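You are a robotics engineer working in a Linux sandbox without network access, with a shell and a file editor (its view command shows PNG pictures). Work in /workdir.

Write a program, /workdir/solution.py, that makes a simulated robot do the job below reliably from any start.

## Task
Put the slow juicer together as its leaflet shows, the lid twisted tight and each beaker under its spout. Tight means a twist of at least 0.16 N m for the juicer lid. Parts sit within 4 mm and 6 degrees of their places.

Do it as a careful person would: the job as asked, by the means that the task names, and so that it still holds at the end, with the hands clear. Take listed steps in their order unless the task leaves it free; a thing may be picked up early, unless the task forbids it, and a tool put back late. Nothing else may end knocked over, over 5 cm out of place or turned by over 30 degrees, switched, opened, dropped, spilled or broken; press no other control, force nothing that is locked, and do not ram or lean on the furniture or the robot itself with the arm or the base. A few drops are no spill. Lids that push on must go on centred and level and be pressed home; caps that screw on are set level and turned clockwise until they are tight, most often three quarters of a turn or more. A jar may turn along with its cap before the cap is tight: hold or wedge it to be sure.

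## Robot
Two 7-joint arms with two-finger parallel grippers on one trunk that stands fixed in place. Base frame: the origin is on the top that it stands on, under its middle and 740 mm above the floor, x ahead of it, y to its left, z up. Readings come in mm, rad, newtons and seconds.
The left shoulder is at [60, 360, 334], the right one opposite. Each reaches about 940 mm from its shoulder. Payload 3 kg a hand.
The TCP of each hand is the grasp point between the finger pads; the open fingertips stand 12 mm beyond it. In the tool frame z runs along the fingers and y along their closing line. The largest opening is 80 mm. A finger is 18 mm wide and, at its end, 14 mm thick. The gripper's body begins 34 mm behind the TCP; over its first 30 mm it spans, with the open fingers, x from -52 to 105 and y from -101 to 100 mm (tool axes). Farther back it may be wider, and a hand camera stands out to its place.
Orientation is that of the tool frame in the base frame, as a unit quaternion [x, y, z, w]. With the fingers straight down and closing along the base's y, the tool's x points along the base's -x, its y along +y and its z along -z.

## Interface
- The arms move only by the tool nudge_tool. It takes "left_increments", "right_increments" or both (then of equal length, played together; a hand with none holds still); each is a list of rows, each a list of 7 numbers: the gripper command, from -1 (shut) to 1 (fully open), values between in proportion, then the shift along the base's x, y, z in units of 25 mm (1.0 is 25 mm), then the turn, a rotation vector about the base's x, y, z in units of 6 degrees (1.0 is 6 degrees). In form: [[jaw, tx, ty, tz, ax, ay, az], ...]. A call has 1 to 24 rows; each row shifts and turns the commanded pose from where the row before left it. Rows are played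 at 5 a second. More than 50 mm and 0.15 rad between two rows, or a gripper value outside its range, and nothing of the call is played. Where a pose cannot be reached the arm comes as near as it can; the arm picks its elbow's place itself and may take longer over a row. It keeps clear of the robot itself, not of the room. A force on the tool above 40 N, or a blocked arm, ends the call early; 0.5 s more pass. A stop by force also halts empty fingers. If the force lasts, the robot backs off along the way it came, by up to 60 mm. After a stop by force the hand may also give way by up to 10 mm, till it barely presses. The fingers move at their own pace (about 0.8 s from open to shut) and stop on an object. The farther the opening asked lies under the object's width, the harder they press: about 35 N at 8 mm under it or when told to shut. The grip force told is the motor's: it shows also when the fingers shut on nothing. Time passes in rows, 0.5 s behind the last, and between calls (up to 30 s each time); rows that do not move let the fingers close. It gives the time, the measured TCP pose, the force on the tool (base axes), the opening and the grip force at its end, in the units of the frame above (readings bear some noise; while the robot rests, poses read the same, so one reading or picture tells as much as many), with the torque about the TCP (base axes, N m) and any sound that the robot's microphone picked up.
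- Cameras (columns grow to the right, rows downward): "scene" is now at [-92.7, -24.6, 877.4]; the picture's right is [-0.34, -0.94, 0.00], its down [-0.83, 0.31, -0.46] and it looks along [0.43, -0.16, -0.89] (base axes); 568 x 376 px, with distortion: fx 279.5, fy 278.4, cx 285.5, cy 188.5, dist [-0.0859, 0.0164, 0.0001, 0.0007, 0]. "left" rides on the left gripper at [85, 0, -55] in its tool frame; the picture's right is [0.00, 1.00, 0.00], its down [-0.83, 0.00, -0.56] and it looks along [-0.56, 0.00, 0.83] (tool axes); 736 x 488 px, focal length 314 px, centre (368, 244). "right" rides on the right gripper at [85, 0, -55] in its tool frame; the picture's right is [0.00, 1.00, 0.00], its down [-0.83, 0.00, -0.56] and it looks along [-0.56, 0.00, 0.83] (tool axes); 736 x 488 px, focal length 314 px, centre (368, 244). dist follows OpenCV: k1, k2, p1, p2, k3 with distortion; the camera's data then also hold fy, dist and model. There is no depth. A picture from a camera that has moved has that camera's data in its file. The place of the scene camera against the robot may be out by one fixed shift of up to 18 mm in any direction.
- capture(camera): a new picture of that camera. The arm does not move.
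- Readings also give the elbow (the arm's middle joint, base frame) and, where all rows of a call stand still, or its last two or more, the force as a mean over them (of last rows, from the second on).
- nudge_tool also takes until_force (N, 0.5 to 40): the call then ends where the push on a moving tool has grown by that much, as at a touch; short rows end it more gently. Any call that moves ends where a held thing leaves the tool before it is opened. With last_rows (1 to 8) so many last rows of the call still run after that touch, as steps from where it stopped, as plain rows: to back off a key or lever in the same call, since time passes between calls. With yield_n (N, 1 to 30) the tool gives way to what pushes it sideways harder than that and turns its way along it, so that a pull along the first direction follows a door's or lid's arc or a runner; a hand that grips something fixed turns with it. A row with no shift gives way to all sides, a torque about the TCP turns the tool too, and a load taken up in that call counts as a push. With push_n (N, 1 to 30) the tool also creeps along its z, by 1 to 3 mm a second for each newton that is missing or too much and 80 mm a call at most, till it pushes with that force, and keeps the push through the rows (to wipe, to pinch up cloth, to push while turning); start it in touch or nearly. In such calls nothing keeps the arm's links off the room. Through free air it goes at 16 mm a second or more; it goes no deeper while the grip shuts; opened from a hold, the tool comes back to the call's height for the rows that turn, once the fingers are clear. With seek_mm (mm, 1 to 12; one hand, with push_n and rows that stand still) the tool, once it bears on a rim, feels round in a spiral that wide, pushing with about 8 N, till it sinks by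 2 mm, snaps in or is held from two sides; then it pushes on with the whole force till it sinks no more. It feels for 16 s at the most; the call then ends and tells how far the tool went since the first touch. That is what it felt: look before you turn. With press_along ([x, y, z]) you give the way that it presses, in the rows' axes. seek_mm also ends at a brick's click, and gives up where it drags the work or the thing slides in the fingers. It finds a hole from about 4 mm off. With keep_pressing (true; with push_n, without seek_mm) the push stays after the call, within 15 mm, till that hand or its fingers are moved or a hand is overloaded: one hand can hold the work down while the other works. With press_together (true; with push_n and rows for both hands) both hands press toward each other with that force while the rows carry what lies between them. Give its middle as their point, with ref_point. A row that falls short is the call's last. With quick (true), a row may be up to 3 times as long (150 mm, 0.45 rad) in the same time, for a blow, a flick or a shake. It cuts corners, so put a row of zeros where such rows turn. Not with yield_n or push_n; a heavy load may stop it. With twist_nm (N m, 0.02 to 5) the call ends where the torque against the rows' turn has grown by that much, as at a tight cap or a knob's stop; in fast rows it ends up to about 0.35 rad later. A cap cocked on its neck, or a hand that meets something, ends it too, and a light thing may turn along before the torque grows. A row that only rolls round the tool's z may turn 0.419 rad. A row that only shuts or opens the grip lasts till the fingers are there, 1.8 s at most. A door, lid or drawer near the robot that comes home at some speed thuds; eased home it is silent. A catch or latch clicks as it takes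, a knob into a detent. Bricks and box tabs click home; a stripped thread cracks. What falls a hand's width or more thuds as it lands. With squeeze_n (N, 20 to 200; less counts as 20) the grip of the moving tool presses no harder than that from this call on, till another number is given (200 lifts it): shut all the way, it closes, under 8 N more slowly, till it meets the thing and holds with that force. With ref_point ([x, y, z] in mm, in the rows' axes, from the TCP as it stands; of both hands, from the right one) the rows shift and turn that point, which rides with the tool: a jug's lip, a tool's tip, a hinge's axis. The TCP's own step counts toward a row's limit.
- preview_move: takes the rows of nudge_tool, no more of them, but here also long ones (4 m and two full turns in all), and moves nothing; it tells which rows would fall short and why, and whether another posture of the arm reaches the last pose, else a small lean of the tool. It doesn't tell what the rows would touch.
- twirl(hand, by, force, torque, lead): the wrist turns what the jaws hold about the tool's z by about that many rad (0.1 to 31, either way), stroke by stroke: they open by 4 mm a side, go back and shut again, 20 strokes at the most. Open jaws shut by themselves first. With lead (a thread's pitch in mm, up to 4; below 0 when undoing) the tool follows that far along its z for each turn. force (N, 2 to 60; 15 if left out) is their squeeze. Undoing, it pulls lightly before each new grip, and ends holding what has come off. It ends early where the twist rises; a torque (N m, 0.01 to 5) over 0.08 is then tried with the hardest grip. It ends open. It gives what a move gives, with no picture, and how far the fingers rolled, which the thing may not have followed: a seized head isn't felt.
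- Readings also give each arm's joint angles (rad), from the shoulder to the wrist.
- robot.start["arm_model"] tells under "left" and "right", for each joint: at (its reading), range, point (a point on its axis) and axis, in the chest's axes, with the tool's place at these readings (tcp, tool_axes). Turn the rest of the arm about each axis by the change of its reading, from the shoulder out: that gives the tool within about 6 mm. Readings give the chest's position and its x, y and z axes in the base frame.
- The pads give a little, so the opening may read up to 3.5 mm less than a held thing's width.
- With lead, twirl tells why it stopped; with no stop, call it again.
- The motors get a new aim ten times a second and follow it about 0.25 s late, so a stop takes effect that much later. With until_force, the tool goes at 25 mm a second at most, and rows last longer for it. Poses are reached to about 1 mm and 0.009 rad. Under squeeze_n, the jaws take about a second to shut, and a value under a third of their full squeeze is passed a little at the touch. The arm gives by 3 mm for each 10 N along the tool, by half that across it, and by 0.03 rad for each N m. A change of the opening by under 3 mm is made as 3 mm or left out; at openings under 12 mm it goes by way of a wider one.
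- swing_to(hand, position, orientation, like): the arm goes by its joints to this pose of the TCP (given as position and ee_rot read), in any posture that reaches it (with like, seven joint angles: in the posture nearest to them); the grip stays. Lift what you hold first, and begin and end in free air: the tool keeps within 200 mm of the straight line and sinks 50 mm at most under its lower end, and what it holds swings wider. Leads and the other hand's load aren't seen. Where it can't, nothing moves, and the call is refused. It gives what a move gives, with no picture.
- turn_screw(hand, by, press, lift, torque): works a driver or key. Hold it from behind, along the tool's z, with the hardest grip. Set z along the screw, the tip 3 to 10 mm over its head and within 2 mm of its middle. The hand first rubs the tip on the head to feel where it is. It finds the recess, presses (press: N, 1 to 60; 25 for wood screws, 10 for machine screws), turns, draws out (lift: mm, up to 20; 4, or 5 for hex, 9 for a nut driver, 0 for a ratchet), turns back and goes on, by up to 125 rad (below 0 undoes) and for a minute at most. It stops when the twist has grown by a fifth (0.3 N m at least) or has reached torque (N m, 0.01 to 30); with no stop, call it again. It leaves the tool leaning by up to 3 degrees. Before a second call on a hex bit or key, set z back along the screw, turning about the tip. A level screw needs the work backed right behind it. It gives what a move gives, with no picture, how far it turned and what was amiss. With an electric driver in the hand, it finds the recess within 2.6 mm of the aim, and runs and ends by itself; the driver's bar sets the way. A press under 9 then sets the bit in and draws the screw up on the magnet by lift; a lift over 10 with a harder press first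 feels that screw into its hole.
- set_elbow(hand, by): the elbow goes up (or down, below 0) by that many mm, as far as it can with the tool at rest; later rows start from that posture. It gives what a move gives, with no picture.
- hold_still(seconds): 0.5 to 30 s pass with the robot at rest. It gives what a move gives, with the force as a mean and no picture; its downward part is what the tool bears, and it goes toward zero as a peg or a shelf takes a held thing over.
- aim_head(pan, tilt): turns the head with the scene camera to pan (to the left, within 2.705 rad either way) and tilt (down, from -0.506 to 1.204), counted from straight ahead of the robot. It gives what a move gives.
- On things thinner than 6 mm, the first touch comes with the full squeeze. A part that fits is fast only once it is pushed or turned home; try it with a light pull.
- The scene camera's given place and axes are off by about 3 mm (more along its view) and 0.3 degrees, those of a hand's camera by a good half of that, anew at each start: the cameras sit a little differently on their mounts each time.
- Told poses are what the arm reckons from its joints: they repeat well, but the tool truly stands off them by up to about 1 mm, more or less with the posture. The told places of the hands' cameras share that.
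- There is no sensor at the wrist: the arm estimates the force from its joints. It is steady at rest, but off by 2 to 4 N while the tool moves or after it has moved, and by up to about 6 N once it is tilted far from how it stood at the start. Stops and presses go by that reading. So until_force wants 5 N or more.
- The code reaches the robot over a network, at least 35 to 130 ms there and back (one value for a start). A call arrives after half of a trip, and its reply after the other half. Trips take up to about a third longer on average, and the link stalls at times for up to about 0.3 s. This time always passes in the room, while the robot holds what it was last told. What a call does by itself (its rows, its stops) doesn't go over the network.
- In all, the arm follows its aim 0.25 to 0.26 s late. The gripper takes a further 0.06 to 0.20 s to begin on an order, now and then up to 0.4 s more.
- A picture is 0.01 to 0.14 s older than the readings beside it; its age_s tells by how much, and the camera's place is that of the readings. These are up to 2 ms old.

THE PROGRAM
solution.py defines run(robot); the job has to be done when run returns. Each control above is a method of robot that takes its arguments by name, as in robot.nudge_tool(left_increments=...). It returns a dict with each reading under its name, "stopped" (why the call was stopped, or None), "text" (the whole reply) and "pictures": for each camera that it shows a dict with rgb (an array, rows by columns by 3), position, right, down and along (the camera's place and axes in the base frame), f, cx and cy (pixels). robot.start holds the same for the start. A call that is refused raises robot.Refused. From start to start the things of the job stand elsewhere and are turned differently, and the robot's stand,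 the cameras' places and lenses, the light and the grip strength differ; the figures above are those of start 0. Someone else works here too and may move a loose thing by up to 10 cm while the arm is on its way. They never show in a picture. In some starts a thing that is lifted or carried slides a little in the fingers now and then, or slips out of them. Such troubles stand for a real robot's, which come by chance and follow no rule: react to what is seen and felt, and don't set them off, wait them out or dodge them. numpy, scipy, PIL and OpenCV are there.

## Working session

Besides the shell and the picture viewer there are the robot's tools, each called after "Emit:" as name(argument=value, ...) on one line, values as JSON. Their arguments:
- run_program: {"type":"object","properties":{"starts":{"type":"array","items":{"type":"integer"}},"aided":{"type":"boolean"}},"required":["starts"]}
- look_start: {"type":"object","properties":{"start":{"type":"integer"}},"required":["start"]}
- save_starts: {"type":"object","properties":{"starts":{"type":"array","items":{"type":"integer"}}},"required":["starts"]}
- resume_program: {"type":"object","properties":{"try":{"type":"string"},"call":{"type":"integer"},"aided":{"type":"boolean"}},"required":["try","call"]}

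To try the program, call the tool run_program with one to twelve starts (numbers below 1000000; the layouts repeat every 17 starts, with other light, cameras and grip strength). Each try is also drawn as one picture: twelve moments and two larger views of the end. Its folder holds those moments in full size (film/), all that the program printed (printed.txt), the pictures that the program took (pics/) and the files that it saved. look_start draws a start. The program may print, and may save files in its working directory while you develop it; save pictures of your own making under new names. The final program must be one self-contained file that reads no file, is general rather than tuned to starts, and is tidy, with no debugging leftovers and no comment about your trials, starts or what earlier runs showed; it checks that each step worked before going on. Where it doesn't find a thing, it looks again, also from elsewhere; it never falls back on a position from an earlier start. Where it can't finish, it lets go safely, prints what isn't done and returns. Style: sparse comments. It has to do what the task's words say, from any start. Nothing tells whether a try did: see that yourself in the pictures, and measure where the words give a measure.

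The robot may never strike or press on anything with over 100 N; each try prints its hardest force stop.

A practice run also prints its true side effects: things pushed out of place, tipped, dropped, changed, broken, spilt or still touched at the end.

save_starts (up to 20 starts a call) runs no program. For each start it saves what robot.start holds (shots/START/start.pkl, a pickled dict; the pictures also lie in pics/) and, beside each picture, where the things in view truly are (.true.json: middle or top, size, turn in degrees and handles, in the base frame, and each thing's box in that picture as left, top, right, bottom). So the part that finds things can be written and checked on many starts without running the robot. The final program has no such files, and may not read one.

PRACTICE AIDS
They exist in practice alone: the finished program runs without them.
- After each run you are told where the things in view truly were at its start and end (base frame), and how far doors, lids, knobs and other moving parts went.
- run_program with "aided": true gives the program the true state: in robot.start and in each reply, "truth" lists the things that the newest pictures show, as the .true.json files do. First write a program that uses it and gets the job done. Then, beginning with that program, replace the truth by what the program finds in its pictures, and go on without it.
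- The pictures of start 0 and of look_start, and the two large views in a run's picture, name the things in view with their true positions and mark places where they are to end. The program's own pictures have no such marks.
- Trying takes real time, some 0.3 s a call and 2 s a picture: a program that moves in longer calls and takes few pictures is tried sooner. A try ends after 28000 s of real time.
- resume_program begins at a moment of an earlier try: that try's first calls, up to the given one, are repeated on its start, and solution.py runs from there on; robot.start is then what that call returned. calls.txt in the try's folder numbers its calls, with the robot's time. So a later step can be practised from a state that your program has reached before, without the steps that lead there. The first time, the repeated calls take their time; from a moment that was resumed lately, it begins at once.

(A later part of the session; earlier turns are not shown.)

```bash
cd /workdir && cat src/i_job.py
```

```text
# ---------------------------------------------------------------- the job

TOUCH = 6.0
SQUEEZE = 25.0
# How far above its seat a part may stay while held: the squashed seal, the lid till turned, the hopper on the fingertips.
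PROUD = {"seal": 9.0, "lid": 5.5, "hopper": 9.0}
AUGER_WINDOW = 9.5 * DEG
THREAD_DEPTH, THREAD_TURN = 3.3, np.pi
TIGHT = 0.25


class Job:
    def __init__(self, robot):
        self.parts = juicer_parts()
        self.base = self.parts["base"]
        self.rig = Rig(robot, list(self.parts.values()))
        self.scene = Scene(self.rig, self.parts)
        self.as_picked = None
        self.lid = "off"

    def seat_of(self, part):
        """Where a part belongs, about centred on its host."""
        host = self.parts[part.host]
        off = (self.scene.fitted[host].position - host.seat) * (0.7, 0.7, 0)
        return self.base.pose @ upright(part.seat + off)

    def held_pose(self, part):
        hand, grasp = self.scene.carried[part]
        return self.rig.pose(hand) @ grasp.tool.inverse

    def close(self, hand, grip):
        """Takes hold. Returns whether the fingers meet the part."""
        if grip.kind == "soft":
            self.rig.set_jaws(hand, grip.width - 8)
            debug("closed", grip.kind, grip.width, self.rig.read(hand, "opening"), self.rig.read(hand, "grasp_force"))
            return self.rig.read(hand, "grasp_force") > 0.5
        opening = self.rig.set_jaws(hand, 0, SQUEEZE) if grip.kind == "across" else self.rig.set_jaws(hand, grip.width + 9)
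        debug("closed", grip.kind, grip.width, opening)
        return grip.fits(opening)

    def check_place(self, part, planned, hand):
        """Looks whether a part still stands where its grip was planned, and returns the view."""
        scene = self.scene
        view = scene.look(hand)
        if agreement([view], part, part.pose, others=scene.around(part))[1] > 0.25 and not scene.spot(part, view):
            raise Lost("it is not where it was seen")
        if apart(part.pose, planned) > 10 or abs(wrap(part.pose.yaw - planned.yaw)) > 12 * DEG:
            raise Trouble("it has been moved")
        return view

    def rise(self, way):
        self.rig.glide(way.hand, way.tool.raised(UPRIGHT_STRETCH), step=10)
        self.rig.glide(way.hand, Pose(way.tool.position + way.offset, way.tool.axes), step=25)

    def grip(self, part, plan):
        rig, scene, way, grasp = self.rig, self.scene, plan.take, plan.grasp
        hand, planned = way.hand, part.pose
        rig.park(other_hand(hand))
        rig.set_jaws(hand, grasp.grip.opening())
        if not rig.enter(way):
            raise Trouble("the arm found no way to it")
        neighbours = [(other.name, other.pose) for other in scene.around(part)]
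        scene.review(self.check_place(part, planned, hand), [part])
        if any(apart(self.parts[name].pose, pose) > 10 for name, pose in neighbours):
            raise Trouble("something near it has been moved")
        try:
            for height in (UPRIGHT_STRETCH, 0):
                for _ in range(2):
                    way.tool = part.pose @ grasp.tool
                    stopped = rig.glide(hand, way.tool.raised(height), step=8, until_force=TOUCH)
                    if not stopped or apart(rig.pose(hand), way.tool.raised(height)) < 2:
                        break
                    debug("stopped on the way down", rig.pose(hand).position - way.tool.position)
                    self.check_place(part, planned, hand)
                if apart(rig.pose(hand), way.tool.raised(height)) > 3:
                    rig.failed.append(way)
                    raise Trouble("the hand was stopped on its way down")
                if height:
                    self.check_place(part, planned, hand)
            if not scene.stands(part, scene.look(hand)):
                self.check_place(part, planned, hand)
            if not self.close(hand, grasp.grip):
                rig.set_jaws(hand, grasp.grip.opening())
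                rig.failed.append(way)
                raise Trouble("the fingers did not get hold of it")
        except Trouble:
            if rig.pose(hand).position[2] < way.tool.position[2] + UPRIGHT_STRETCH + 5:
                self.rise(way)
            raise
        self.as_picked = grasp
        scene.carried[part] = hand, Grasp(grasp.grip, part.pose.inverse @ rig.pose(hand))
        rig.load[hand] = placed_spheres(rig.pose(hand).inverse @ part.pose, part_spheres(part))
        part.pose = None

    def check_hold(self, part):
        """Looks at a carried part, and returns the view."""
        hand, grasp = self.scene.carried[part]
        view = self.scene.look(hand)
        felt = grasp.grip.fits(self.rig.read(hand, "opening"))
        held = self.scene.see_hold(part, view) if grasp.grip.kind == "soft" else felt
        if not held:
            debug("SLIP", part.name, self.rig.read(hand, "opening"), self.rig.read(hand, "grasp_force"), self.held_pose(part).position, truly(part))
            self.put_out_of_hand(part, upright(at_height(self.held_pose(part).position, 0)))
            raise Lost("it slipped out of the fingers")
        if grasp.grip.kind != "soft":
            self.scene.see_hold(part, view)
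        return view

    def put_out_of_hand(self, part, pose):
        hand, _ = self.scene.carried.pop(part)
        self.rig.load[hand] = NOTHING
        part.pose = pose

    def bring(self, part, pose, **options):
        hand, grasp = self.scene.carried[part]
        return self.rig.glide(hand, pose @ grasp.tool, **options)

    def centre(self, part, pose):
        """Takes out what is left of the tool's level error."""
        hand, _ = self.scene.carried[part]
        for _ in range(2):
            error = (pose.position - self.held_pose(part).position) * (1, 1, 0)
            if 0.25 < norm(error) < 4:
                self.rig.glide(hand, Pose(self.rig.aim[hand].position + error, self.rig.aim[hand].axes), until_force=TOUCH)

    def lower(self, part, pose):
        """Lowers a part till it bears. Returns how far it then stands above the pose."""
        hand, _ = self.scene.carried[part]
        stopped = self.rig.lift(hand, pose.position[2] - 3 - self.held_pose(part).position[2], step=4, until_force=TOUCH)
        debug("lowered", part.name, self.held_pose(part).position - pose.position, self.rig.read(hand, "force"), bool(stopped))
        return self.held_pose(part).position[2] - pose.position[2]

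    def let_go(self, part, rise):
        hand, grasp = self.scene.carried[part]
        pose = self.held_pose(part)
        self.rig.lift(hand, 0.7)
        self.rig.set_jaws(hand, grasp.grip.opening(releasing=True))
        self.put_out_of_hand(part, upright(pose.position, pose.yaw * bool(part.period)))
        self.rig.lift(hand, rise, step=15)

    def set_aside(self, part, spots=()):
        """Puts a carried part down on one of the spots, or else on any open one."""
        rig, scene = self.rig, self.scene
        for spot in [*spots, *map(Pose, open_spots(rig, part)[:8])]:
            hand, grasp = scene.carried[part]
            ways = ways_to_table(rig, part, hand, grasp, spot) or ways_to_table(rig, part, hand, self.as_picked, spot)
            way = next((way for _, way in ways[:2] if rig.enter(way)), None)
            if not way:
                continue
            scene.review(self.check_hold(part), [])
            if post_gap(spot.position[None], np.array([part.radius]), rig.posts(rig.parts)) < 8:
                continue
            if not rig.glide(hand, way.tool.raised(25), step=8, until_force=TOUCH):
                rig.glide(hand, way.tool.raised(-3), step=4, until_force=TOUCH)
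            height = rig.pose(hand).position[2] - way.tool.position[2]
            debug("put down", part.name, height)
            if height < 22:
                self.let_go(part, CARRY_HEIGHT - height)
                part.pose = upright(at_height(part.pose.position, 0), part.pose.yaw)
                return
            rig.lift(hand, CARRY_HEIGHT - height, step=20)
        raise Trouble("there is no place to put it down")

    def hover(self, part):
        """Brings a carried part centred over its seat. Returns its pose in the seat, and the height of the way's top."""
        rig, scene = self.rig, self.scene
        hand, _ = scene.carried[part]
        confirmed = False
        for _ in range(4):
            seat = self.seat_of(part)
            ways = ways_to_seat(rig, part, hand, scene.carried[part][1], seat, list(scene.fitted))[:3]
            pose, way = next((pair for pair in ways if rig.enter(pair[1])), (None, None))
            if not way:
                raise Trouble("the arm found no way to its seat")
            turn, top = seat.inverse @ pose, way.offset[2]
            tops = [post[3] for post in rig.posts(scene.fitted) if norm(post[:2] - seat.position[:2]) < post[2] + part.posts[0][2]]
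            for height in (top, min(max(tops) - seat.position[2] + 14, top)):
                if height < top - 1:
                    self.bring(part, pose.raised(height), step=8, until_force=TOUCH)
                if not (scene.base_stays(self.check_hold(part)) or confirmed):
                    break
                pose = self.seat_of(part) @ turn
            else:
                self.bring(part, pose.raised(height), step=4, until_force=TOUCH)
                self.centre(part, pose)
                return pose, top
            rig.lift(hand, seat.position[2] + top - self.held_pose(part).position[2], step=20)
            confirmed = scene.follow_base(hand)
        raise Trouble("the base does not stay where it is seen")

    def insert(self, part, pose):
        """Lowers a part into its seat, feeling round the aim if it bears too early. Returns whether it is down."""
        hand, grasp = self.scene.carried[part]
        changes = [upright((0, 0, 0), angle * DEG) for angle in (2.5, -2.5) if part.name == "bowl"]
        if grasp.grip.kind != "soft":
            changes += [upright(1.5 * rot(2, angle * DEG)[0]) for angle in (0, 180, 90, 270)]
        for change in changes:
            if self.lower(part, pose) < PROUD.get(part.name, 2.5):
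                return True
            self.rig.lift(hand, 4)
            aim = (pose @ change).raised(self.held_pose(part).position[2] - pose.position[2])
            self.bring(part, aim, until_force=TOUCH)
            self.centre(part, aim)
        return self.lower(part, pose) < PROUD.get(part.name, 2.5)

    def mesh_auger(self, part, pose):
        """Tries turns till the auger drops over the shaft, then centres it in its play. Returns whether it is down."""
        hand, _ = self.scene.carried[part]

        def drops(angle):
            turned = pose @ upright((0, 0, 0), -angle)
            self.rig.lift(hand, pose.position[2] + 18 - self.held_pose(part).position[2], step=8)
            self.bring(part, turned.raised(18))
            self.centre(part, turned)
            return self.lower(part, turned) < 4

        self.bring(part, pose.raised(18), step=8, until_force=TOUCH)
        angles = np.array([10, 25, 40, 55, 70]) * DEG
        results = [drops(angles[0])]
        for angle in angles[1:]:
            results.append(drops(angle))
            if results[-1] != results[0]:
                break
        else:
            return results[0]
        low, high = angle - 15 * DEG, angle
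        for _ in range(2):
            middle = (low + high) / 2
            low, high = (middle, high) if drops(middle) == results[0] else (low, middle)
        return drops((low + high) / 2 + (-AUGER_WINDOW if results[0] else AUGER_WINDOW))

    def roll(self, hand, angle, **options):
        tool = self.rig.aim[hand]
        self.rig.glide(hand, Pose(tool.position, rot(2, angle) @ tool.axes), **options)

    def tighten(self, part):
        """Turns the lid clockwise under a light push till its twist has risen; one that stays high is turned back."""
        rig = self.rig
        hand, grasp = self.scene.carried[part]
        down = max(self.seat_of(part).position[2], self.held_pose(part).position[2] - THREAD_DEPTH)
        turned, rolled, firm = 0.0, 0.0, False
        free, twists = [rig.read(hand, "torque")[2]], []
        self.lid = "on the thread"
        while not firm and turned < 3 * THREAD_TURN:
            step = (20 if turned < 0.75 * THREAD_TURN else 8) * DEG
            posts = rig.posts(other for other in rig.parts if other not in self.scene.fitted)
            if roll_room(rig, hand, rig.joints(hand)[None], posts)[0] < step:
                rig.lift(hand, 1)
                rig.set_jaws(hand, grasp.grip.opening(releasing=True))
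                self.roll(hand, min(rolled, 2.0), turn_step=0.3)
                rig.lift(hand, -1)
                rolled = max(rolled - 2.0, 0)
                if not self.close(hand, grasp.grip):
                    return
            self.roll(hand, -step, turn_step=0.07, push_n=5, press_along=[0, 0, -1])
            turned, rolled = turned + step, rolled + step
            twists.append(rig.read(hand, "torque")[2])
            height = self.held_pose(part).position[2] - down
            if height > 1:
                free.append(twists[-1])
            firm = turned > 1.08 * THREAD_TURN and np.mean(twists[-3:]) - np.median(free) > TIGHT
            debug("twist", turned / DEG, twists[-1], height, rig.read(hand, "force"), rig.pose(hand).position)
        if firm and height < 1.5:
            self.lid = "tight"
        else:
            self.roll(hand, rolled, turn_step=0.1, push_n=2, press_along=[0, 0, -1])
            self.lid = "off"

    def seat(self, part):
        """Brings a carried part into its seat. Returns how far the hand has to rise from there."""
        hand, _ = self.scene.carried[part]
        for _ in range(3):
            pose, top = self.hover(part)
            if self.mesh_auger(part, pose) if part.name == "auger" else self.insert(part, pose):
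                return top
            self.rig.lift(hand, pose.position[2] + top - self.held_pose(part).position[2], step=10)
        raise Trouble("it does not go into its seat")

    def judge(self, part, view, tolerance, least=0.33):
        """Measures a part on the juicer and counts it as fitted if it sits right. Returns whether it shows there."""
        seat = self.seat_of(part)
        seen = self.scene.see_on_juicer(part, seat, view, least)
        if seen:
            part.pose, place = levelled(part, seen), self.base.pose.inverse @ seen
            turn = wrap(place.yaw, part.period) if part.period else 0
            debug("PLACE", part.name, place.position - part.seat, place.lean / DEG, turn / DEG, self.lid, truly(part))
            sits = apart(seen, seat) < tolerance and max(place.lean, abs(turn)) < 1.4 * tolerance * DEG
            if sits and (part.name != "lid" or self.lid == "tight"):
                self.scene.fitted[part] = place
        return seen is not None

    def finish(self, part, rise, tolerance):
        """Tightens the lid, lets go of a seated part and checks it."""
        hand, _ = self.scene.carried[part]
        if part.name == "lid":
            self.tighten(part)
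        self.let_go(part, min(rise, 70))
        view = self.scene.look(hand)
        self.rig.lift(hand, max(rise - 70, 0))
        if not self.scene.base_stays(view):
            self.scene.follow_base(hand)
        if not self.judge(part, view, tolerance):
            raise Lost("it is not seen in its seat")
        if part not in self.scene.fitted:
            raise Trouble("it does not sit right")

    def recover(self, part, tolerance):
        """Looks for a part in its seat, if it was last known near there, and else on the table."""
        seat = self.seat_of(part)
        if norm((part.pose.position - seat.position)[:2]) < 80:
            for view in islice(self.scene.looks_round(seat.point(part.height * UP), 230), 2):
                if self.judge(part, view, tolerance, least=0.44):
                    return
        self.scene.find(part, part.pose.position)

    def move(self, part, tolerance):
        """Takes a part to its seat, or to a spot from which it can be brought there."""
        rig, seat = self.rig, self.seat_of(part)
        plan = plan_move(rig, part, seat, list(self.scene.fitted))
        if not plan:
            raise Lost("no grip on it is clear")
        debug("PLAN", part.name, plan.take.hand, part.grips.index(plan.grasp.grip), np.arcsin(plan.grasp.tool.axes[2, 0]) / DEG, plan.take.cost, plan.take.offset, plan.spot and plan.spot.position, rig.state["time"])
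        self.grip(part, plan)
        if part.name == "lid" and self.lid != "off":
            return self.finish(part, plan.take.offset[2], tolerance)
        self.rise(plan.take)
        self.check_hold(part)
        if plan.spot:
            return self.set_aside(part, [plan.spot])
        self.finish(part, self.seat(part), tolerance)

    def install(self, part):
        lost = False
        for attempt in range(12):
            tolerance = 2.8 if attempt < 5 else 4.0
            try:
                if part in self.scene.carried:
                    self.set_aside(part)
                elif lost:
                    self.recover(part, tolerance)
                else:
                    self.move(part, tolerance)
                lost = False
            except (Trouble, self.rig.robot.Refused) as trouble:
                print(f"{part.name}: {trouble}")
                debug("TROUBLE", part.name, trouble)
                lost = isinstance(trouble, Lost)
                for hand in HANDS:
                    self.rig.rise_clear(hand)
            if part in self.scene.fitted:
                return
        raise Failure(f"the {part.name} could not be put in its place")

    def inspect(self):
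        """The parts on the outside that no longer show in their seats."""
        scene = self.scene
        doubtful = [self.parts[name] for name in ("pulp", "strainer", "lid", "hopper", "pusher")]
        for view in islice(scene.looks_round(self.base.pose.point(170 * UP), 330), 4):
            doubtful = [part for part in doubtful if not scene.stands(part, view, blind=False)]
            debug("inspect", [part.name for part in doubtful])
            if not doubtful:
                break
        return doubtful

    def withdraw(self):
        """Puts down whatever is still held, and takes both arms to their rest."""
        for part in list(self.scene.carried):
            with suppress(Trouble):
                self.set_aside(part)
            if part in self.scene.carried:
                self.lower(part, Pose(np.zeros(3)))
                self.let_go(part, CARRY_HEIGHT)
        for hand in HANDS:
            with suppress(Trouble):
                self.rig.rise_clear(hand)
                self.rig.park(hand)

    def run(self):
        doubtful = []
        try:
            self.scene.survey()
            for part in list(self.parts.values())[1:]:
                self.install(part)
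            doubtful = self.inspect()
        except (Trouble, Failure) as trouble:
            print(f"stopped: {trouble}")
        self.withdraw()
        missing = [part.name for part in self.parts.values() if part not in self.scene.fitted or part in doubtful]
        print("not in place: " + ", ".join(missing) if missing else "the juicer is assembled")


def run(robot):
    Job(robot).run()
```

```bash
cd /workdir && cat src/a_head.py src/dbg.py src/b_parts.py
```

```text
"""Assembles the slow juicer in the order of its leaflet. Lengths are in mm, angles in rad."""
from contextlib import suppress
from dataclasses import dataclass, field, replace
from itertools import islice

import cv2
import numpy as np
from scipy import ndimage, optimize
from scipy.spatial.transform import Rotation

DEG = np.pi / 180
UP = np.array([0.0, 0.0, 1.0])
HANDS = ("left", "right")


class Trouble(Exception):
    """A step did not work out."""


class Lost(Trouble):
    """A part has to be looked for anew."""


class Failure(Exception):
    """The job cannot go on."""


def other_hand(hand):
    return HANDS[1 - HANDS.index(hand)]


def rot(axis, angle):
    angle = np.asarray(angle, float)
    i, j = (axis + 1) % 3, (axis + 2) % 3
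    m = np.zeros(angle.shape + (3, 3))
    m[..., axis, axis] = 1
    m[..., i, i] = m[..., j, j] = np.cos(angle)
    m[..., j, i] = np.sin(angle)
    m[..., i, j] = -np.sin(angle)
    return m


def turn_of(vector):
    return Rotation.from_rotvec(vector).as_matrix()


def vector_of(turn):
    return Rotation.from_matrix(turn).as_rotvec()


def wrap(angle, period=2 * np.pi):
    return (angle + period / 2) % period - period / 2


def norm(v):
    return np.linalg.norm(v, axis=-1)


def at_height(xy, z):
    return np.array([xy[0], xy[1], z], float)


def tool_frame(yaw, tilt=0.0):
    """Fingers down, the camera looking toward yaw; a positive tilt raises the camera."""
    return rot(2, yaw) @ np.diag([-1.0, 1.0, -1.0]) @ rot(1, tilt)


@dataclass
class Pose:
    position: np.ndarray
    axes: np.ndarray = field(default_factory=lambda: np.eye(3))

    @property
    def yaw(self):
        return np.arctan2(self.axes[1, 0] - self.axes[0, 1], self.axes[0, 0] + self.axes[1, 1])

    @property
    def lean(self):
        return np.arccos(min(self.axes[2, 2], 1.0))

    @property
    def inverse(self):
        return Pose(-self.position @ self.axes, self.axes.T)

    def __matmul__(self, other):
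        return Pose(self.point(other.position), self.axes @ other.axes)

    def point(self, local):
        return self.position + np.asarray(local, float) @ self.axes.T

    def local(self, point):
        return (point - self.position) @ self.axes

    def raised(self, by):
        return Pose(self.position + by * UP, self.axes)


def upright(position, yaw=0.0):
    return Pose(np.array(position, float), rot(2, yaw))


def apart(a, b):
    return norm(a.position - b.position)


import pickle
np.set_printoptions(precision=1, suppress=True, linewidth=200)
NAMES={'juice beaker':'juice','pulp beaker':'pulp','foam strainer':'strainer','juicing bowl':'bowl','shaft seal':'seal','wiper cage':'cage','sieve cone':'sieve','auger':'auger','juicer lid':'lid','hopper':'hopper','pusher':'pusher','juicer base':'base','juicer leaflet':'leaflet'}
TRUE = {}
PICS = []


def debug(*a):
    with open("debug.txt", "a") as f:
        print(*[round(float(v), 2) if isinstance(v, float) else v for v in a], file=f)


def note_picture(reply, rig, hand):
    PICS.append(1)
    for t in reply.get('truth') or []:
        if t['name'] in NAMES:
            P = upright([*t['centre'][:2], t['centre'][2] - t['size'][2] / 2], t['yaw'] * DEG); P.tilt = t['tilt']
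            if 'bowl' in t['name']: P.position = P.point([0, -7.7, 0])
            TRUE[NAMES[t['name']]] = P
    with open('looks.pkl', 'ab') as f:
        pickle.dump({'hand': hand, 'state': {k: v for k, v in rig.state.items() if k.startswith(HANDS)}, 'time': rig.state['time'], 'truth': reply.get('truth')}, f)


def note(tag, part, pose, *more):
    T = TRUE.get(part.name); e = []
    if T and pose:
        e = ['err', pose.position - T.position] + (['yaw', wrap(pose.yaw - T.yaw, part.period) / DEG] if part.period else []) + (['tilt', T.tilt] if T.tilt else [])
    elif pose: e = [pose.position]
    debug(' ', len(PICS), tag, part.name, *e, *(['lean', pose.lean / DEG] if pose and pose.lean > .005 else []), *more)


def truly(part):
    if part.name in TRUE and 'base' in TRUE:
        P = TRUE['base'].inverse @ TRUE[part.name]
        return 'truly', P.position - part.seat, round(float(P.yaw / DEG), 1)


def debug_stop(control, arguments, reply):
    if reply.get("stopped") and "as much as was as" not in reply["stopped"]:
        debug("STOP", control, {k: v for k, v in arguments.items() if "incr" not in k}, [v[0] for k, v in arguments.items() if "incr" in k], reply["stopped"][:200], reply["time"])


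# ---------------------------------------------------------------- the parts
# A part's frame lies at its foot, on its axis. In the base's frame the juice beaker is at +x, the fork at +y.

@dataclass(eq=False)
class Body:
    """A solid of revolution, given by the corners (radius, height) of its section."""
    section: tuple
    opaque: bool = True
    origin: tuple = (0, 0, 0)
    axes: np.ndarray = field(default_factory=lambda: np.eye(3))

    @property
    def centred(self):
        return norm(self.origin[:2]) < 5 and self.axes[2, 2] > 0.9


@dataclass
class Grip:
    kind: str                   # "across" the part or its wall, "inside" it, or "soft" across it
    height: float               # of the TCP
    width: float                # the opening that holds it
    spare: float                # change of the opening for going round it
    tilts: tuple = (0,)         # leans of the hand, in degrees
    radius: float = 0.0         # of the wall, for a grip on the wall
    release: float = 10.0       # change of the opening for letting go

    def fits(self, opening):
        return abs(opening - self.width) < min(4.0, self.width * 0.6)

    def opening(self, releasing=False):
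        spare = min(self.release, self.spare) if releasing else self.spare
        return float(np.clip(self.width + (-spare if self.kind == "inside" else spare), 0, 80))


@dataclass(eq=False)
class Part:
    name: str
    bodies: tuple
    posts: tuple                # upright cylinders (x, y, radius, top) that cover it
    patch: tuple                # a ring (colour, radius, height) that shows from above
    seat: tuple = (0, 0, 0)     # its place in the base's frame
    grips: tuple = ()           # the first is for seating it; the others only fetch it from a tight spot
    lines: tuple = ()           # straight edges
    host: str = "base"          # the part that centres it
    marks: tuple = ()           # (colour, point, point): strips that tell its turn
    period: float = 0.0         # turn after which it looks the same; 0 for a round part
    pose: Pose = None           # where it stands, if that is known

    @property
    def radius(self):
        return max(np.hypot(x, y) + r for x, y, r, _ in self.posts)

    @property
    def height(self):
        return max(top for *_, top in self.posts)

    def standing_posts(self):
        return [(*self.pose.point((x, y, 0))[:2], r, self.pose.position[2] + top) for x, y, r, top in self.posts]


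def hoop(inner, outer, low, high):
    return Body(((inner, low), (outer, low), (outer, high), (inner, high), (inner, low)))


def mirrored(line):
    return tuple(np.array(line, float) * (x, y, 1) for x in (1, -1) for y in (1, -1))


def juicer_parts():
    """The base, then the parts in the order of the leaflet."""
    some, wide = (0, 15, -15), (0, 15, -15, 30, -30, 45)
    return {part.name: part for part in (
        Part("base",
             (Body(((65.8, 7), (66, 69.5), (59.6, 99.8), (14.6, 99.5), (14.2, 114), (0, 114))),),
             ((0, 0, 67, 100), (0, 0, 16, 134), (0, 69, 13, 123), (95, 0, 52, 10), (-95, 0, 52, 10)),
             ("red", 40, 100),
             lines=mirrored(((25, 77.1, 7), (112, 56.6, 7))) + mirrored(((141.5, 0, 7), (141.5, 22, 7))),
             marks=tuple(("black", *line) for x in (1, -1)
                         for line in (((8 * x, 70, 104), (8 * x, 70, 119)), ((95 * x, 0, 7), (135 * x, 0, 7)))),
             period=2 * np.pi),
        Part("juice",
             (Body(((27.2, 1), (29.8, 76.3), (26.8, 76.3), (24.3, 4.4)), False),),
             ((0, 0, 30, 76),), ("glass", 14, 4), (102, 0, 7),
             (Grip("across", 62, 58.5, 21, wide), Grip("across", 72, 3, 20, wide, 28.2))),
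        Part("pulp",
             (Body(((0, 1), (27.1, 1.5), (29.7, 80.3), (26.7, 80.3), (24.6, 4), (0, 4))),),
             ((0, 0, 30, 80),), ("black", 18, 80.3), (-102, 0, 7),
             (Grip("across", 66, 58.5, 21, wide), Grip("across", 76, 3, 20, wide, 28.2))),
        Part("strainer",
             (Body(((20, 1), (23, 16), (29.7, 16.6), (29.7, 24), (22.1, 24), (22.5, 16))),),
             ((0, 0, 30, 24),), ("orange", 26, 24), (102, 0, 67),
             (Grip("across", 28, 58.8, 21, some), Grip("across", 26, 7.6, 14, wide, 26)), host="juice"),
        Part("bowl",
             (Body(((16.4, 1), (57.6, 0.6), (57.6, 50), (54.7, 50.2), (55, 4), (16.5, 4)), False),
              Body(((10, 58), (10, 96)), True, (0, 0, 13), rot(1, -np.pi / 2)),
              Body(((7, 58), (7, 96)), True, (0, 0, 13), rot(1, np.pi / 2))),
             ((0, 0, 59, 50), (0, 67, 9, 30), (81, 0, 20, 26), (-81, 0, 20, 26)),
             ("grey", 35, 4), (0, 0, 100), (Grip("across", 41, 3.2, 24, some, 56.2), Grip("across", 44, 3.2, 24, wide, 56.2)),
             lines=tuple(line for x in (4, -4) for line in (((x, 58, 29.7), (x, 73, 29.7)), ((x, 73, 1), (x, 73, 29.7)))),
             marks=(("black", (-72, 0, 13), (-96, 0, 13)), ("orange", (0, 64, 25), (0, 73, 25))), period=2 * np.pi),
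        Part("seal",
             (hoop(16.8, 24.7, 0.4, 9),),
             ((0, 0, 25, 9),), ("orange", 21, 9), (0, 0, 104),
             (Grip("soft", 13.5, 49.4, 19, release=6), Grip("across", 14, 7, 10, wide, 20.7))),
        Part("cage",
             (hoop(48.4, 52.1, 46.6, 58), hoop(48.6, 52, 0.2, 8)),
             ((0, 0, 53, 58),), ("grey", 50.2, 58), (0, 0, 104),
             (Grip("inside", 58, 70.5, 22, some), Grip("across", 58, 3.7, 22, wide, 50.2)),
             lines=mirrored(((5, 50, 10), (5, 50, 45))) + mirrored(((50, 5, 10), (50, 5, 45))),
             marks=(("orange", (0, 50, 12), (0, 50, 42)), ("orange", (0, -50, 12), (0, -50, 42))), period=np.pi, host="bowl"),
        Part("sieve",
             (Body(((26.5, 0.5), (31.7, 0.5), (31.3, 10.5), (43, 60), (45.1, 60.5), (45.2, 69.8), (41, 70), (40.9, 60.2),
                    (27.5, 10.3), (26.5, 0.5))),),
             ((0, 0, 46, 70),), ("black", 43, 70), (0, 0, 104),
             (Grip("inside", 69, 53.5, 22, some), Grip("across", 71, 4.2, 22, wide, 43.1)), host="seal"),
        Part("auger",
             (Body(((0, 40), (20.9, 40), (20.9, 52.1), (11.8, 60.1), (11.9, 74.1), (0, 74))),),
             ((0, 0, 28, 60), (0, 0, 13, 74)), ("brown", 7, 74), (0, 0, 114),
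             (Grip("across", 73, 23.4, 28), Grip("across", 73, 23.4, 28, wide))),
        Part("lid",
             (Body(((0, 0), (61.4, 0.5), (61.7, 13.9), (56, 14), (58.7, 52.4), (19, 52.4), (19, 50.7))),
              Body(((21.9, 53), (21.9, 91.7), (18.9, 92.2), (18.9, 53)), False)),
             ((0, 0, 62, 53), (0, 0, 22, 92)), ("grey", 42, 52.4), (0, 0, 140),
             (Grip("across", 77, 42.6, 28), Grip("across", 77, 42.6, 28, wide)), host="bowl"),
        Part("hopper",
             (Body(((22.9, 0.4), (26, 0.4), (26, 16), (41.7, 36), (38.7, 36.4), (25.3, 19.1), (19, 18.5), (19.4, 16.5),
                    (22.9, 16), (22.9, 0.4))),),
             ((0, 0, 42, 36),), ("black", 39, 35), (0, 0, 216),
             (Grip("inside", 22, 8.8, 9, some), Grip("inside", 22, 8.8, 9, (30, -30))), host="lid"),
        Part("pusher",
             (Body(((0, 0), (17.1, 1.6), (17.2, 46), (22.9, 46.3), (22.9, 49.4), (11.7, 51.9), (11.7, 69), (15.6, 70),
                    (15.6, 80.9), (0, 82))),),
             ((0, 0, 23, 52), (0, 0, 16, 82)), ("red", 8, 82), (0, 0, 190), (Grip("across", 78, 29.2, 28, wide),), host="lid"))}


def squashed(part, direction, share):
    """A soft part as it looks between the fingers."""
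    axes = np.eye(3) - (1 - share) * np.outer(direction, direction)
    return replace(part, bodies=tuple(replace(body, axes=axes) for body in part.bodies))


def opaque(part):
    return replace(part, bodies=tuple(replace(body, opaque=True) for body in part.bodies))


def bulk(part):
    """A part as the full cylinders that cover it."""
    return replace(part, bodies=tuple(Body(((0, 0), (r, 0), (r, top), (0, top)), True, (x, y, 0))
                                      for x, y, r, top in part.posts))


def joined(base, fitted):
    """The base and what is fitted to it (poses in its frame) as one part."""
    bodies, patch = [], base.patch
    for part, pose in fitted.items():
        for body in part.bodies:
            origin = pose.point(body.origin)
            if body.axes[2, 2] > 0.9:
                bodies.append(Body(tuple((r, h + origin[2]) for r, h in body.section), body.opaque, origin * (1, 1, 0)))
            else:
                bodies.append(Body(body.section, body.opaque, origin, pose.axes @ body.axes))
        colour, radius, height = part.patch
        if not any(part.seat[:2]) and radius > 30:
            patch = colour, radius, height + part.seat[2]
    return replace(base, bodies=tuple(bodies), patch=patch, posts=base.posts + ((0, 0, 1, patch[2]),))
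```

```bash
cd /workdir && cat src/d_rig.py src/e_plan.py
```

```text
# ---------------------------------------------------------------- moving

NOTHING = np.zeros((0, 4))
UPRIGHT_STRETCH = 45.0
# Swings stay above every loose part, wherever it may have been moved to.
BLANKET = (300.0, 0.0, 3000.0, 100.0)


class Rig:
    """The robot's controls, with planning round what is known of the room."""

    def __init__(self, robot, parts):
        self.robot, self.parts = robot, parts
        self.state = robot.start
        self.room = Room()
        self.jaw = {hand: 80.0 for hand in HANDS}
        self.load = {hand: NOTHING for hand in HANDS}
        self.aim = {hand: self.pose(hand) for hand in HANDS}
        self.failed = []
        self.random = np.random.default_rng(0)

    def read(self, hand, name):
        return np.array(self.state[f"{hand}_{name}"], float)

    def pose(self, hand):
        return Pose(self.read(hand, "position"), Rotation.from_quat(self.read(hand, "ee_rot")).as_matrix())

    def joints(self, hand):
        return self.read(hand, "joint angles")

    def call(self, control, **arguments):
        reply = getattr(self.robot, control)(**arguments)
        if "left_position" in reply:
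            self.state = reply
            debug_stop(control, arguments, reply)
        return reply

    def rows(self, hand, start, goal, step, turn_step=0.14):
        shift, turn = goal.position - start.position, vector_of(goal.axes @ start.axes.T)
        count = int(max(1, np.ceil(norm(shift) / step), np.ceil(norm(turn) / turn_step)))
        return [[float(v) for v in (self.jaw[hand] / 40 - 1, *(shift / count / 25), *(turn / count / (6 * DEG)))]] * count

    def in_reach(self, hand, *goals):
        """Whether the robot can move the tool straight from one pose to the next."""
        rows = [row for a, b in zip((self.aim[hand], *goals), goals) for row in self.rows(hand, a, b, 25)]
        return f"{hand} hand would fall short" not in self.robot.preview_move(**{f"{hand}_increments": rows[:24]})

    def glide(self, hand, goal, step=40.0, turn_step=0.14, **options):
        """Moves the tool in a straight line. Returns why it stopped early, or None."""
        rows = self.rows(hand, self.aim[hand], goal, step, turn_step)
        for done in range(0, len(rows), 24):
            stopped = self.call("nudge_tool", **{f"{hand}_increments": rows[done:done + 24]}, **options)["stopped"]
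            if stopped:
                break
        now = self.pose(hand)
        astray = norm(now.position - goal.position) > 6 or norm(vector_of(now.axes @ goal.axes.T)) > 0.05
        self.aim[hand] = now if stopped or astray or "push_n" in options else goal
        return stopped

    def lift(self, hand, by, **options):
        return self.glide(hand, self.aim[hand].raised(by), **options)

    def set_jaws(self, hand, opening, squeeze=200):
        self.jaw[hand] = float(np.clip(opening, 0, 80))
        self.glide(hand, self.aim[hand], squeeze_n=squeeze)
        return float(self.read(hand, "opening"))

    def posts(self, parts):
        return [post for part in parts if part.pose for post in part.standing_posts()]

    def free(self, hand, q):
        """Free distance of postures on a swing."""
        tips = np.vstack([finger_spheres(self.read(hand, "opening")), self.load[hand]])
        posts = [BLANKET] + [post for post in self.posts(self.parts) if post[3] > BLANKET[3]]
        gap = clearance(self.room, hand, q, self.joints(other_hand(hand)), tips, posts)
        return np.where(joint_room(q) > 0.015, gap, -100.0)

    def passable(self, hand, a, b):
        """Whether a plain swing of the joints from a to b is clear and stays near the straight line."""
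        t = np.linspace(0, 1, int(np.abs(b - a).max() / 0.05) + 3)[:, None]
        q = a + t * (b - a)
        origins, axes = frames(hand, q)
        tcp = origins[:, 7]
        if norm(tcp - tcp[0] - t * (tcp[-1] - tcp[0])).max() > 170 or tcp[:, 2].min() < min(tcp[[0, -1], 2]) - 35:
            return False
        if axes[:, 7, 2, 2].max() > -0.4:
            return False
        gap = self.free(hand, q)
        ramp = 30 * np.abs(b - a).max()
        needed = np.minimum(20, np.minimum(gap[0] - 2 + ramp * t[:, 0], gap[-1] - 2 + ramp * (1 - t[:, 0])))
        return bool((gap >= needed).all())

    def route(self, hand, start, goal):
        """Postures to swing through, found with two growing trees."""
        if self.passable(hand, start, goal):
            return [goal]
        trees = [[[start]], [[goal]]]
        for attempt in range(900):
            start_or_goal = (start, goal)[attempt % 2]
            between = start + self.random.random() * (goal - start) if attempt % 3 else start_or_goal
            q = between + self.random.random() * 0.7 * (PARKED - between) + self.random.normal(0, 0.1 + attempt / 800, 7)
            if self.free(hand, q[None])[0] < 21:
                continue
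            joined = []
            for tree in trees:
                near = sorted(tree, key=lambda path: norm(path[-1] - q) + 0.5 * len(path))[:3]
                path = next((path for path in near if self.passable(hand, path[-1], q)), None)
                if path:
                    tree.append(path + [q])
                    joined.append(path)
            if len(joined) == 2:
                return joined[0][1:] + [q] + joined[1][::-1]
        return None

    def swing(self, hand, start, goal, longest=1.4):
        """Swings along one leg of a route, in pieces so short that the robot seeks no way of its own."""
        tool, middle = tool_pose(hand, goal), (start + goal) / 2
        length = max(np.abs(goal - start).max(), norm(vector_of(tool.axes @ tool_pose(hand, start).axes.T)))
        if length > min(longest, 0.5 if min(start[5], goal[5]) < 0.35 else np.inf):
            return self.swing(hand, start, middle, longest) and self.swing(hand, middle, goal, longest)
        try:
            reply = self.call("swing_to", hand=hand, position=tool.position.tolist(), like=goal.tolist(),
                              orientation=Rotation.from_matrix(tool.axes).as_quat().tolist())
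        except self.robot.Refused:
            debug("refused", hand, start, goal, tool.position)
            return length > 0.2 and self.swing(hand, start, goal, length * 0.7)
        self.aim[hand] = self.pose(hand) if reply["stopped"] else tool
        if reply["stopped"]:
            debug("swing stopped", hand, start.tolist(), goal.tolist(), self.joints(hand).tolist())
            raise Trouble(f"a swing of the {hand} arm {reply['stopped']}")
        if posture_gap(hand, self.joints(hand), goal) > 25:
            debug("posture differs", hand, goal, self.joints(hand))
        return posture_gap(hand, self.joints(hand), goal) < 50

    def travel(self, hand, goal):
        """Goes to a posture. Returns whether the arm got there."""
        for _ in range(3):
            route = self.route(hand, self.joints(hand), goal)
            if route is None:
                debug("no route", hand, self.joints(hand), goal)
                return False
            if all(self.swing(hand, self.joints(hand), q) for q in route):
                return True
        return False

    def comfortable(self, hand, tool):
        """The free postures for a tool pose, the most comfortable first."""
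        q = postures(hand, tool)
        q = q[joint_room(q) > 0.05]
        if len(q):
            q = q[self.free(hand, q) > 15]
        return q[np.argsort(awkwardness(hand, q) + 0.1 * norm(q - self.joints(hand)))] if len(q) else q

    def reach(self, hand, tool):
        return any(self.travel(hand, q) for q in self.comfortable(hand, tool)[:2])

    def enter(self, way):
        """Goes to the top of a way down. Returns whether the way can be taken from there."""
        if self.travel(way.hand, way.top) and self.in_reach(way.hand, way.tool.raised(UPRIGHT_STRETCH), way.tool.raised(-3)):
            return True
        debug("way barred", way.hand, way.tool.position)
        self.failed.append(way)
        return False

    def distrust(self, hand, tool):
        """How often a way to about this tool pose has failed."""
        return sum(way.hand == hand and apart(way.tool, tool) < 25 and norm(vector_of(way.tool.axes @ tool.axes.T)) < 0.45
                   for way in self.failed)

    def rise_clear(self, hand):
        """Raises a hand straight up, till it and its load are over what stands round them."""
        tool = self.pose(hand)
        lowest = min([tool.position[2] - 15, *(tool.point(self.load[hand][:, :3])[:, 2] - self.load[hand][:, 3])])
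        tops = [top for x, y, radius, top in self.posts(self.parts) if norm(tool.position[:2] - (x, y)) < radius + 110]
        rise = max(tops + [BLANKET[3]]) + 25 - lowest
        if rise > 10:
            self.lift(hand, rise, step=15)

    def park(self, hand):
        if posture_gap(hand, self.joints(hand), PARKED) > 50 and not self.travel(hand, PARKED):
            raise Trouble(f"the {hand} arm found no way to its rest")


# ---------------------------------------------------------------- choosing how to take and set down a part

CARRY_HEIGHT = 140.0
YAWS = np.arange(24) * 15 * DEG
# How far the hand must be able to roll clockwise over the seat, and how far it had better.
ROLLS = {"auger": (80 * DEG, 80 * DEG), "lid": (70 * DEG, 230 * DEG)}


@dataclass
class Way:
    """A way down to a tool pose from a posture at its top, which lies at offset from it; the last stretch is upright."""
    hand: str
    tool: Pose
    offset: np.ndarray
    top: np.ndarray
    cost: float


@dataclass
class Grasp:
    grip: Grip
    tool: Pose                  # in the part's frame


@dataclass
class Plan:
    """How to take a part, and where on the table to put it if not in its seat."""
    grasp: Grasp
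    take: Way
    spot: Pose = None


def grasps(grip, tilt):
    """A leaning hand keeps its lower fingertip corner as high as an upright one has its tips, and near the middle."""
    for yaw in YAWS:
        axes = tool_frame(yaw, tilt)
        corner = axes @ (-9 * np.sign(tilt), 0, 12)
        middle = axes @ (-3 * np.sign(tilt), 0, 7)
        for side in (1, -1) if grip.radius else (0,):
            position = at_height(side * grip.radius * axes[:, 1] - middle, grip.height - 12 - corner[2])
            yield Grasp(grip, Pose(position, axes))


def part_spheres(part):
    """Spheres round a part, in its frame."""
    radius = min(part.radius, 22.0)
    angles = np.arange(12) * np.pi / 6
    heights = np.linspace(radius * 0.7, max(part.height - radius * 0.7, radius * 0.7), 2)
    ring = part.radius - radius
    return np.array([(ring * np.cos(a), ring * np.sin(a), z, radius + 2) for a in angles for z in heights])


def roll_room(rig, hand, q, posts):
    """How far the last joint can roll the tool clockwise from each posture."""
    angles = np.arange(0, 250, 20) * DEG
    rolled = (q[:, None] + angles[:, None] * np.eye(7)[6] * MIRROR[hand][1]).reshape(-1, 7)
    clear = (joint_room(rolled) > 0.08) & (clearance(rig.room, hand, rolled, PARKED, NOTHING, posts) > 5)
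    return angles[np.cumprod(clear.reshape(len(q), -1), 1).sum(1).clip(1) - 1]


def way_down(rig, hand, tool, rise, tips, touched, roll=None, slanted=False):
    """The best way down to a tool pose, or None. The tips may come near the touched parts."""
    q = postures(hand, tool, 40)
    q = q[joint_room(q) > 0.06]
    if not len(q):
        return None
    near = [part for part in rig.parts if part.pose and norm((part.pose.position - tool.position)[:2]) < 450]
    posts = rig.posts(part for part in near if part not in touched), rig.posts(touched)
    cost = awkwardness(hand, q) + 3 * rig.distrust(hand, tool)
    best = np.argsort(cost)[:40]
    gap = clearance(rig.room, hand, q[best], PARKED, tips[0], *posts)
    q, cost = q[best][gap > 2], (cost[best] + np.clip(20 - gap, 0, None) / 10)[gap > 2]
    if roll and len(q):
        room = roll_room(rig, hand, q, posts[0])
        q, cost = q[room >= roll[0]], (cost + np.clip(roll[1] - room, 0, None))[room >= roll[0]]
    if not len(q):
        return None
    best = np.argsort(cost)[:12]
    lower = follow(hand, q[best], UPRIGHT_STRETCH * UP, 2)
    # Close to a shoulder there may be no way straight up.
    outward = min(((tool.position - SHOULDER * m) * (1, 1, 0) for m in MIRROR.values()), key=norm)
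    slants = [(0, 0)] + ([(100, 0), (130, 0.9), (130, -0.9)] if slanted and norm(outward) < 340 else [])
    for length, turn in slants:
        offset = rise * UP + length * rot(2, turn) @ outward / norm(outward)
        path = np.concatenate([lower, follow(hand, lower[-1], offset - UPRIGHT_STRETCH * UP, 4)])
        gaps = clearance(rig.room, hand, path.reshape(-1, 7), PARKED, tips[int(length > 0)], *posts).reshape(6, -1)
        slack, jump = joint_room(path).min(0), np.abs(np.diff(path, axis=0)).max((0, 2))
        total = (cost[best] + np.clip(25 - gaps.min(0), 0, None) / 10 + np.clip(0.2 - slack, 0, None) * 10
                 + np.clip(jump - 0.15, 0, None) * 6 + length / 200)
        total[(gaps.min(0) < 2) | (gaps[-1] < 6) | (slack < 0.04) | (jump > 0.5)] = np.inf
        if np.isfinite(total.min()):
            return Way(hand, tool, offset, path[-1, total.argmin()], total.min())
    return None


def best_first(pairs):
    return sorted((pair for pair in pairs if pair[1]), key=lambda pair: pair[1].cost)


def ways_to_take(rig, part, pose, hand, grip, tilt):
    """(grasp, way) for each clear way to take a part that stands at the pose."""
    under = [other for other in rig.parts if other.pose and pose.position[2] > 4 and apart(other.pose, pose) < 260
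             and post_gap(pose.position[None], np.zeros(1), other.standing_posts()) < 60]
    rise = max([CARRY_HEIGHT] + [post[3] + 35 for post in rig.posts(other for other in under if other is not part)])
    rise, fingers, ways = max(rise - pose.position[2], 70), finger_spheres(grip.opening()), []
    for grasp in grasps(grip, tilt):
        loaded = np.vstack([fingers, placed_spheres(grasp.tool.inverse, part_spheres(part))])
        ways.append((grasp, way_down(rig, hand, pose @ grasp.tool, rise, (fingers, loaded), [part] + under, slanted=True)))
    return best_first(ways)


def ways_to_seat(rig, part, hand, grasp, seat, stack):
    """(part's pose, way) for each clear way to bring a held part to its seat."""
    touched = [other for other in stack if not any(part.seat[:2]) or other.seat[:2] == part.seat[:2]]
    rise = max(other.pose.position[2] + other.height for other in stack) + 35 - seat.position[2]
    poses = [seat @ upright((0, 0, 0), yaw) for yaw in (np.arange(0, 6.2, part.period) if part.period else YAWS)]
    tips = [finger_spheres(grasp.grip.opening(releasing=True))]
    return best_first((pose, way_down(rig, hand, pose @ grasp.tool, rise, tips, touched, ROLLS.get(part.name)))
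                      for pose in poses)


def ways_to_table(rig, part, hand, grasp, spot):
    poses = [spot @ upright((0, 0, 0), yaw) for yaw in YAWS]
    tips = [finger_spheres(grasp.grip.opening(releasing=True))]
    return best_first((pose, way_down(rig, hand, pose @ grasp.tool, CARRY_HEIGHT, tips, [])) for pose in poses)


def direct_plan(rig, part, pose, seat, stack):
    """The best plan that brings a part from a pose to its seat in one grip, and its cost."""
    best, least = None, np.inf
    for tilt in np.array(part.grips[0].tilts) * DEG:
        for hand in HANDS:
            if least < 2.5 + 5 * abs(tilt):
                continue
            for grasp, take in ways_to_take(rig, part, pose, hand, part.grips[0], tilt)[:20 if part.period else 1]:
                for _, put in ways_to_seat(rig, part, hand, grasp, seat, stack)[:1]:
                    cost = take.cost + put.cost + 5 * abs(tilt)
                    if cost < least:
                        best, least = Plan(grasp, take), cost
    return best, least


def open_spots(rig, part):
    """Free places on the table, the roomy ones that both hands reach first."""
    spots = flat_grid((180, rig.room.side + 120), (rig.room.front - 120, rig.room.edge - 80), 30, 10).reshape(-1, 1, 3)
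    radius = np.array([part.radius])
    posts = rig.posts(other for other in rig.parts if other is not part)
    room = np.minimum(post_gap(spots, radius, posts), rig.room.gap(spots, radius))
    spots, worth = spots[:, 0] * (1, 1, 0), np.minimum(room, 70) - norm(spots[:, 0, :2] - (380, 0)) / 8
    chosen = []
    for i in np.argsort(-worth):
        if room[i] > 22 and all(norm(spots[i] - other) > 90 for other in chosen):
            chosen.append(spots[i])
    return chosen


def plan_move(rig, part, seat, stack):
    """A plan that seats the part, or else one that brings it to a better spot on the table."""
    best, least = direct_plan(rig, part, part.pose, seat, stack)
    if least < 8:
        return best
    takes = [(way.cost + 4 * abs(tilt) + 0.5 * i, grasp, way) for hand in HANDS for i, grip in enumerate(part.grips)
             for tilt in np.array(grip.tilts) * DEG
             for grasp, way in ways_to_take(rig, part, part.pose, hand, grip, tilt)[:1]]
    pose, part.pose = part.pose, None
    try:
        for spot in open_spots(rig, part)[:6] if takes else ():
            for cost, grasp, take in sorted(takes, key=lambda entry: entry[0])[:3]:
                for there, put in ways_to_table(rig, part, take.hand, grasp, Pose(spot))[:1]:
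                    if cost + put.cost + 1 < least:
                        total = cost + put.cost + direct_plan(rig, part, there, seat, stack)[1]
                        best, least = min((best, least), (Plan(grasp, take, there), total), key=lambda pair: pair[1])
            if best and best.spot:
                break
    finally:
        part.pose = pose
    return best
```

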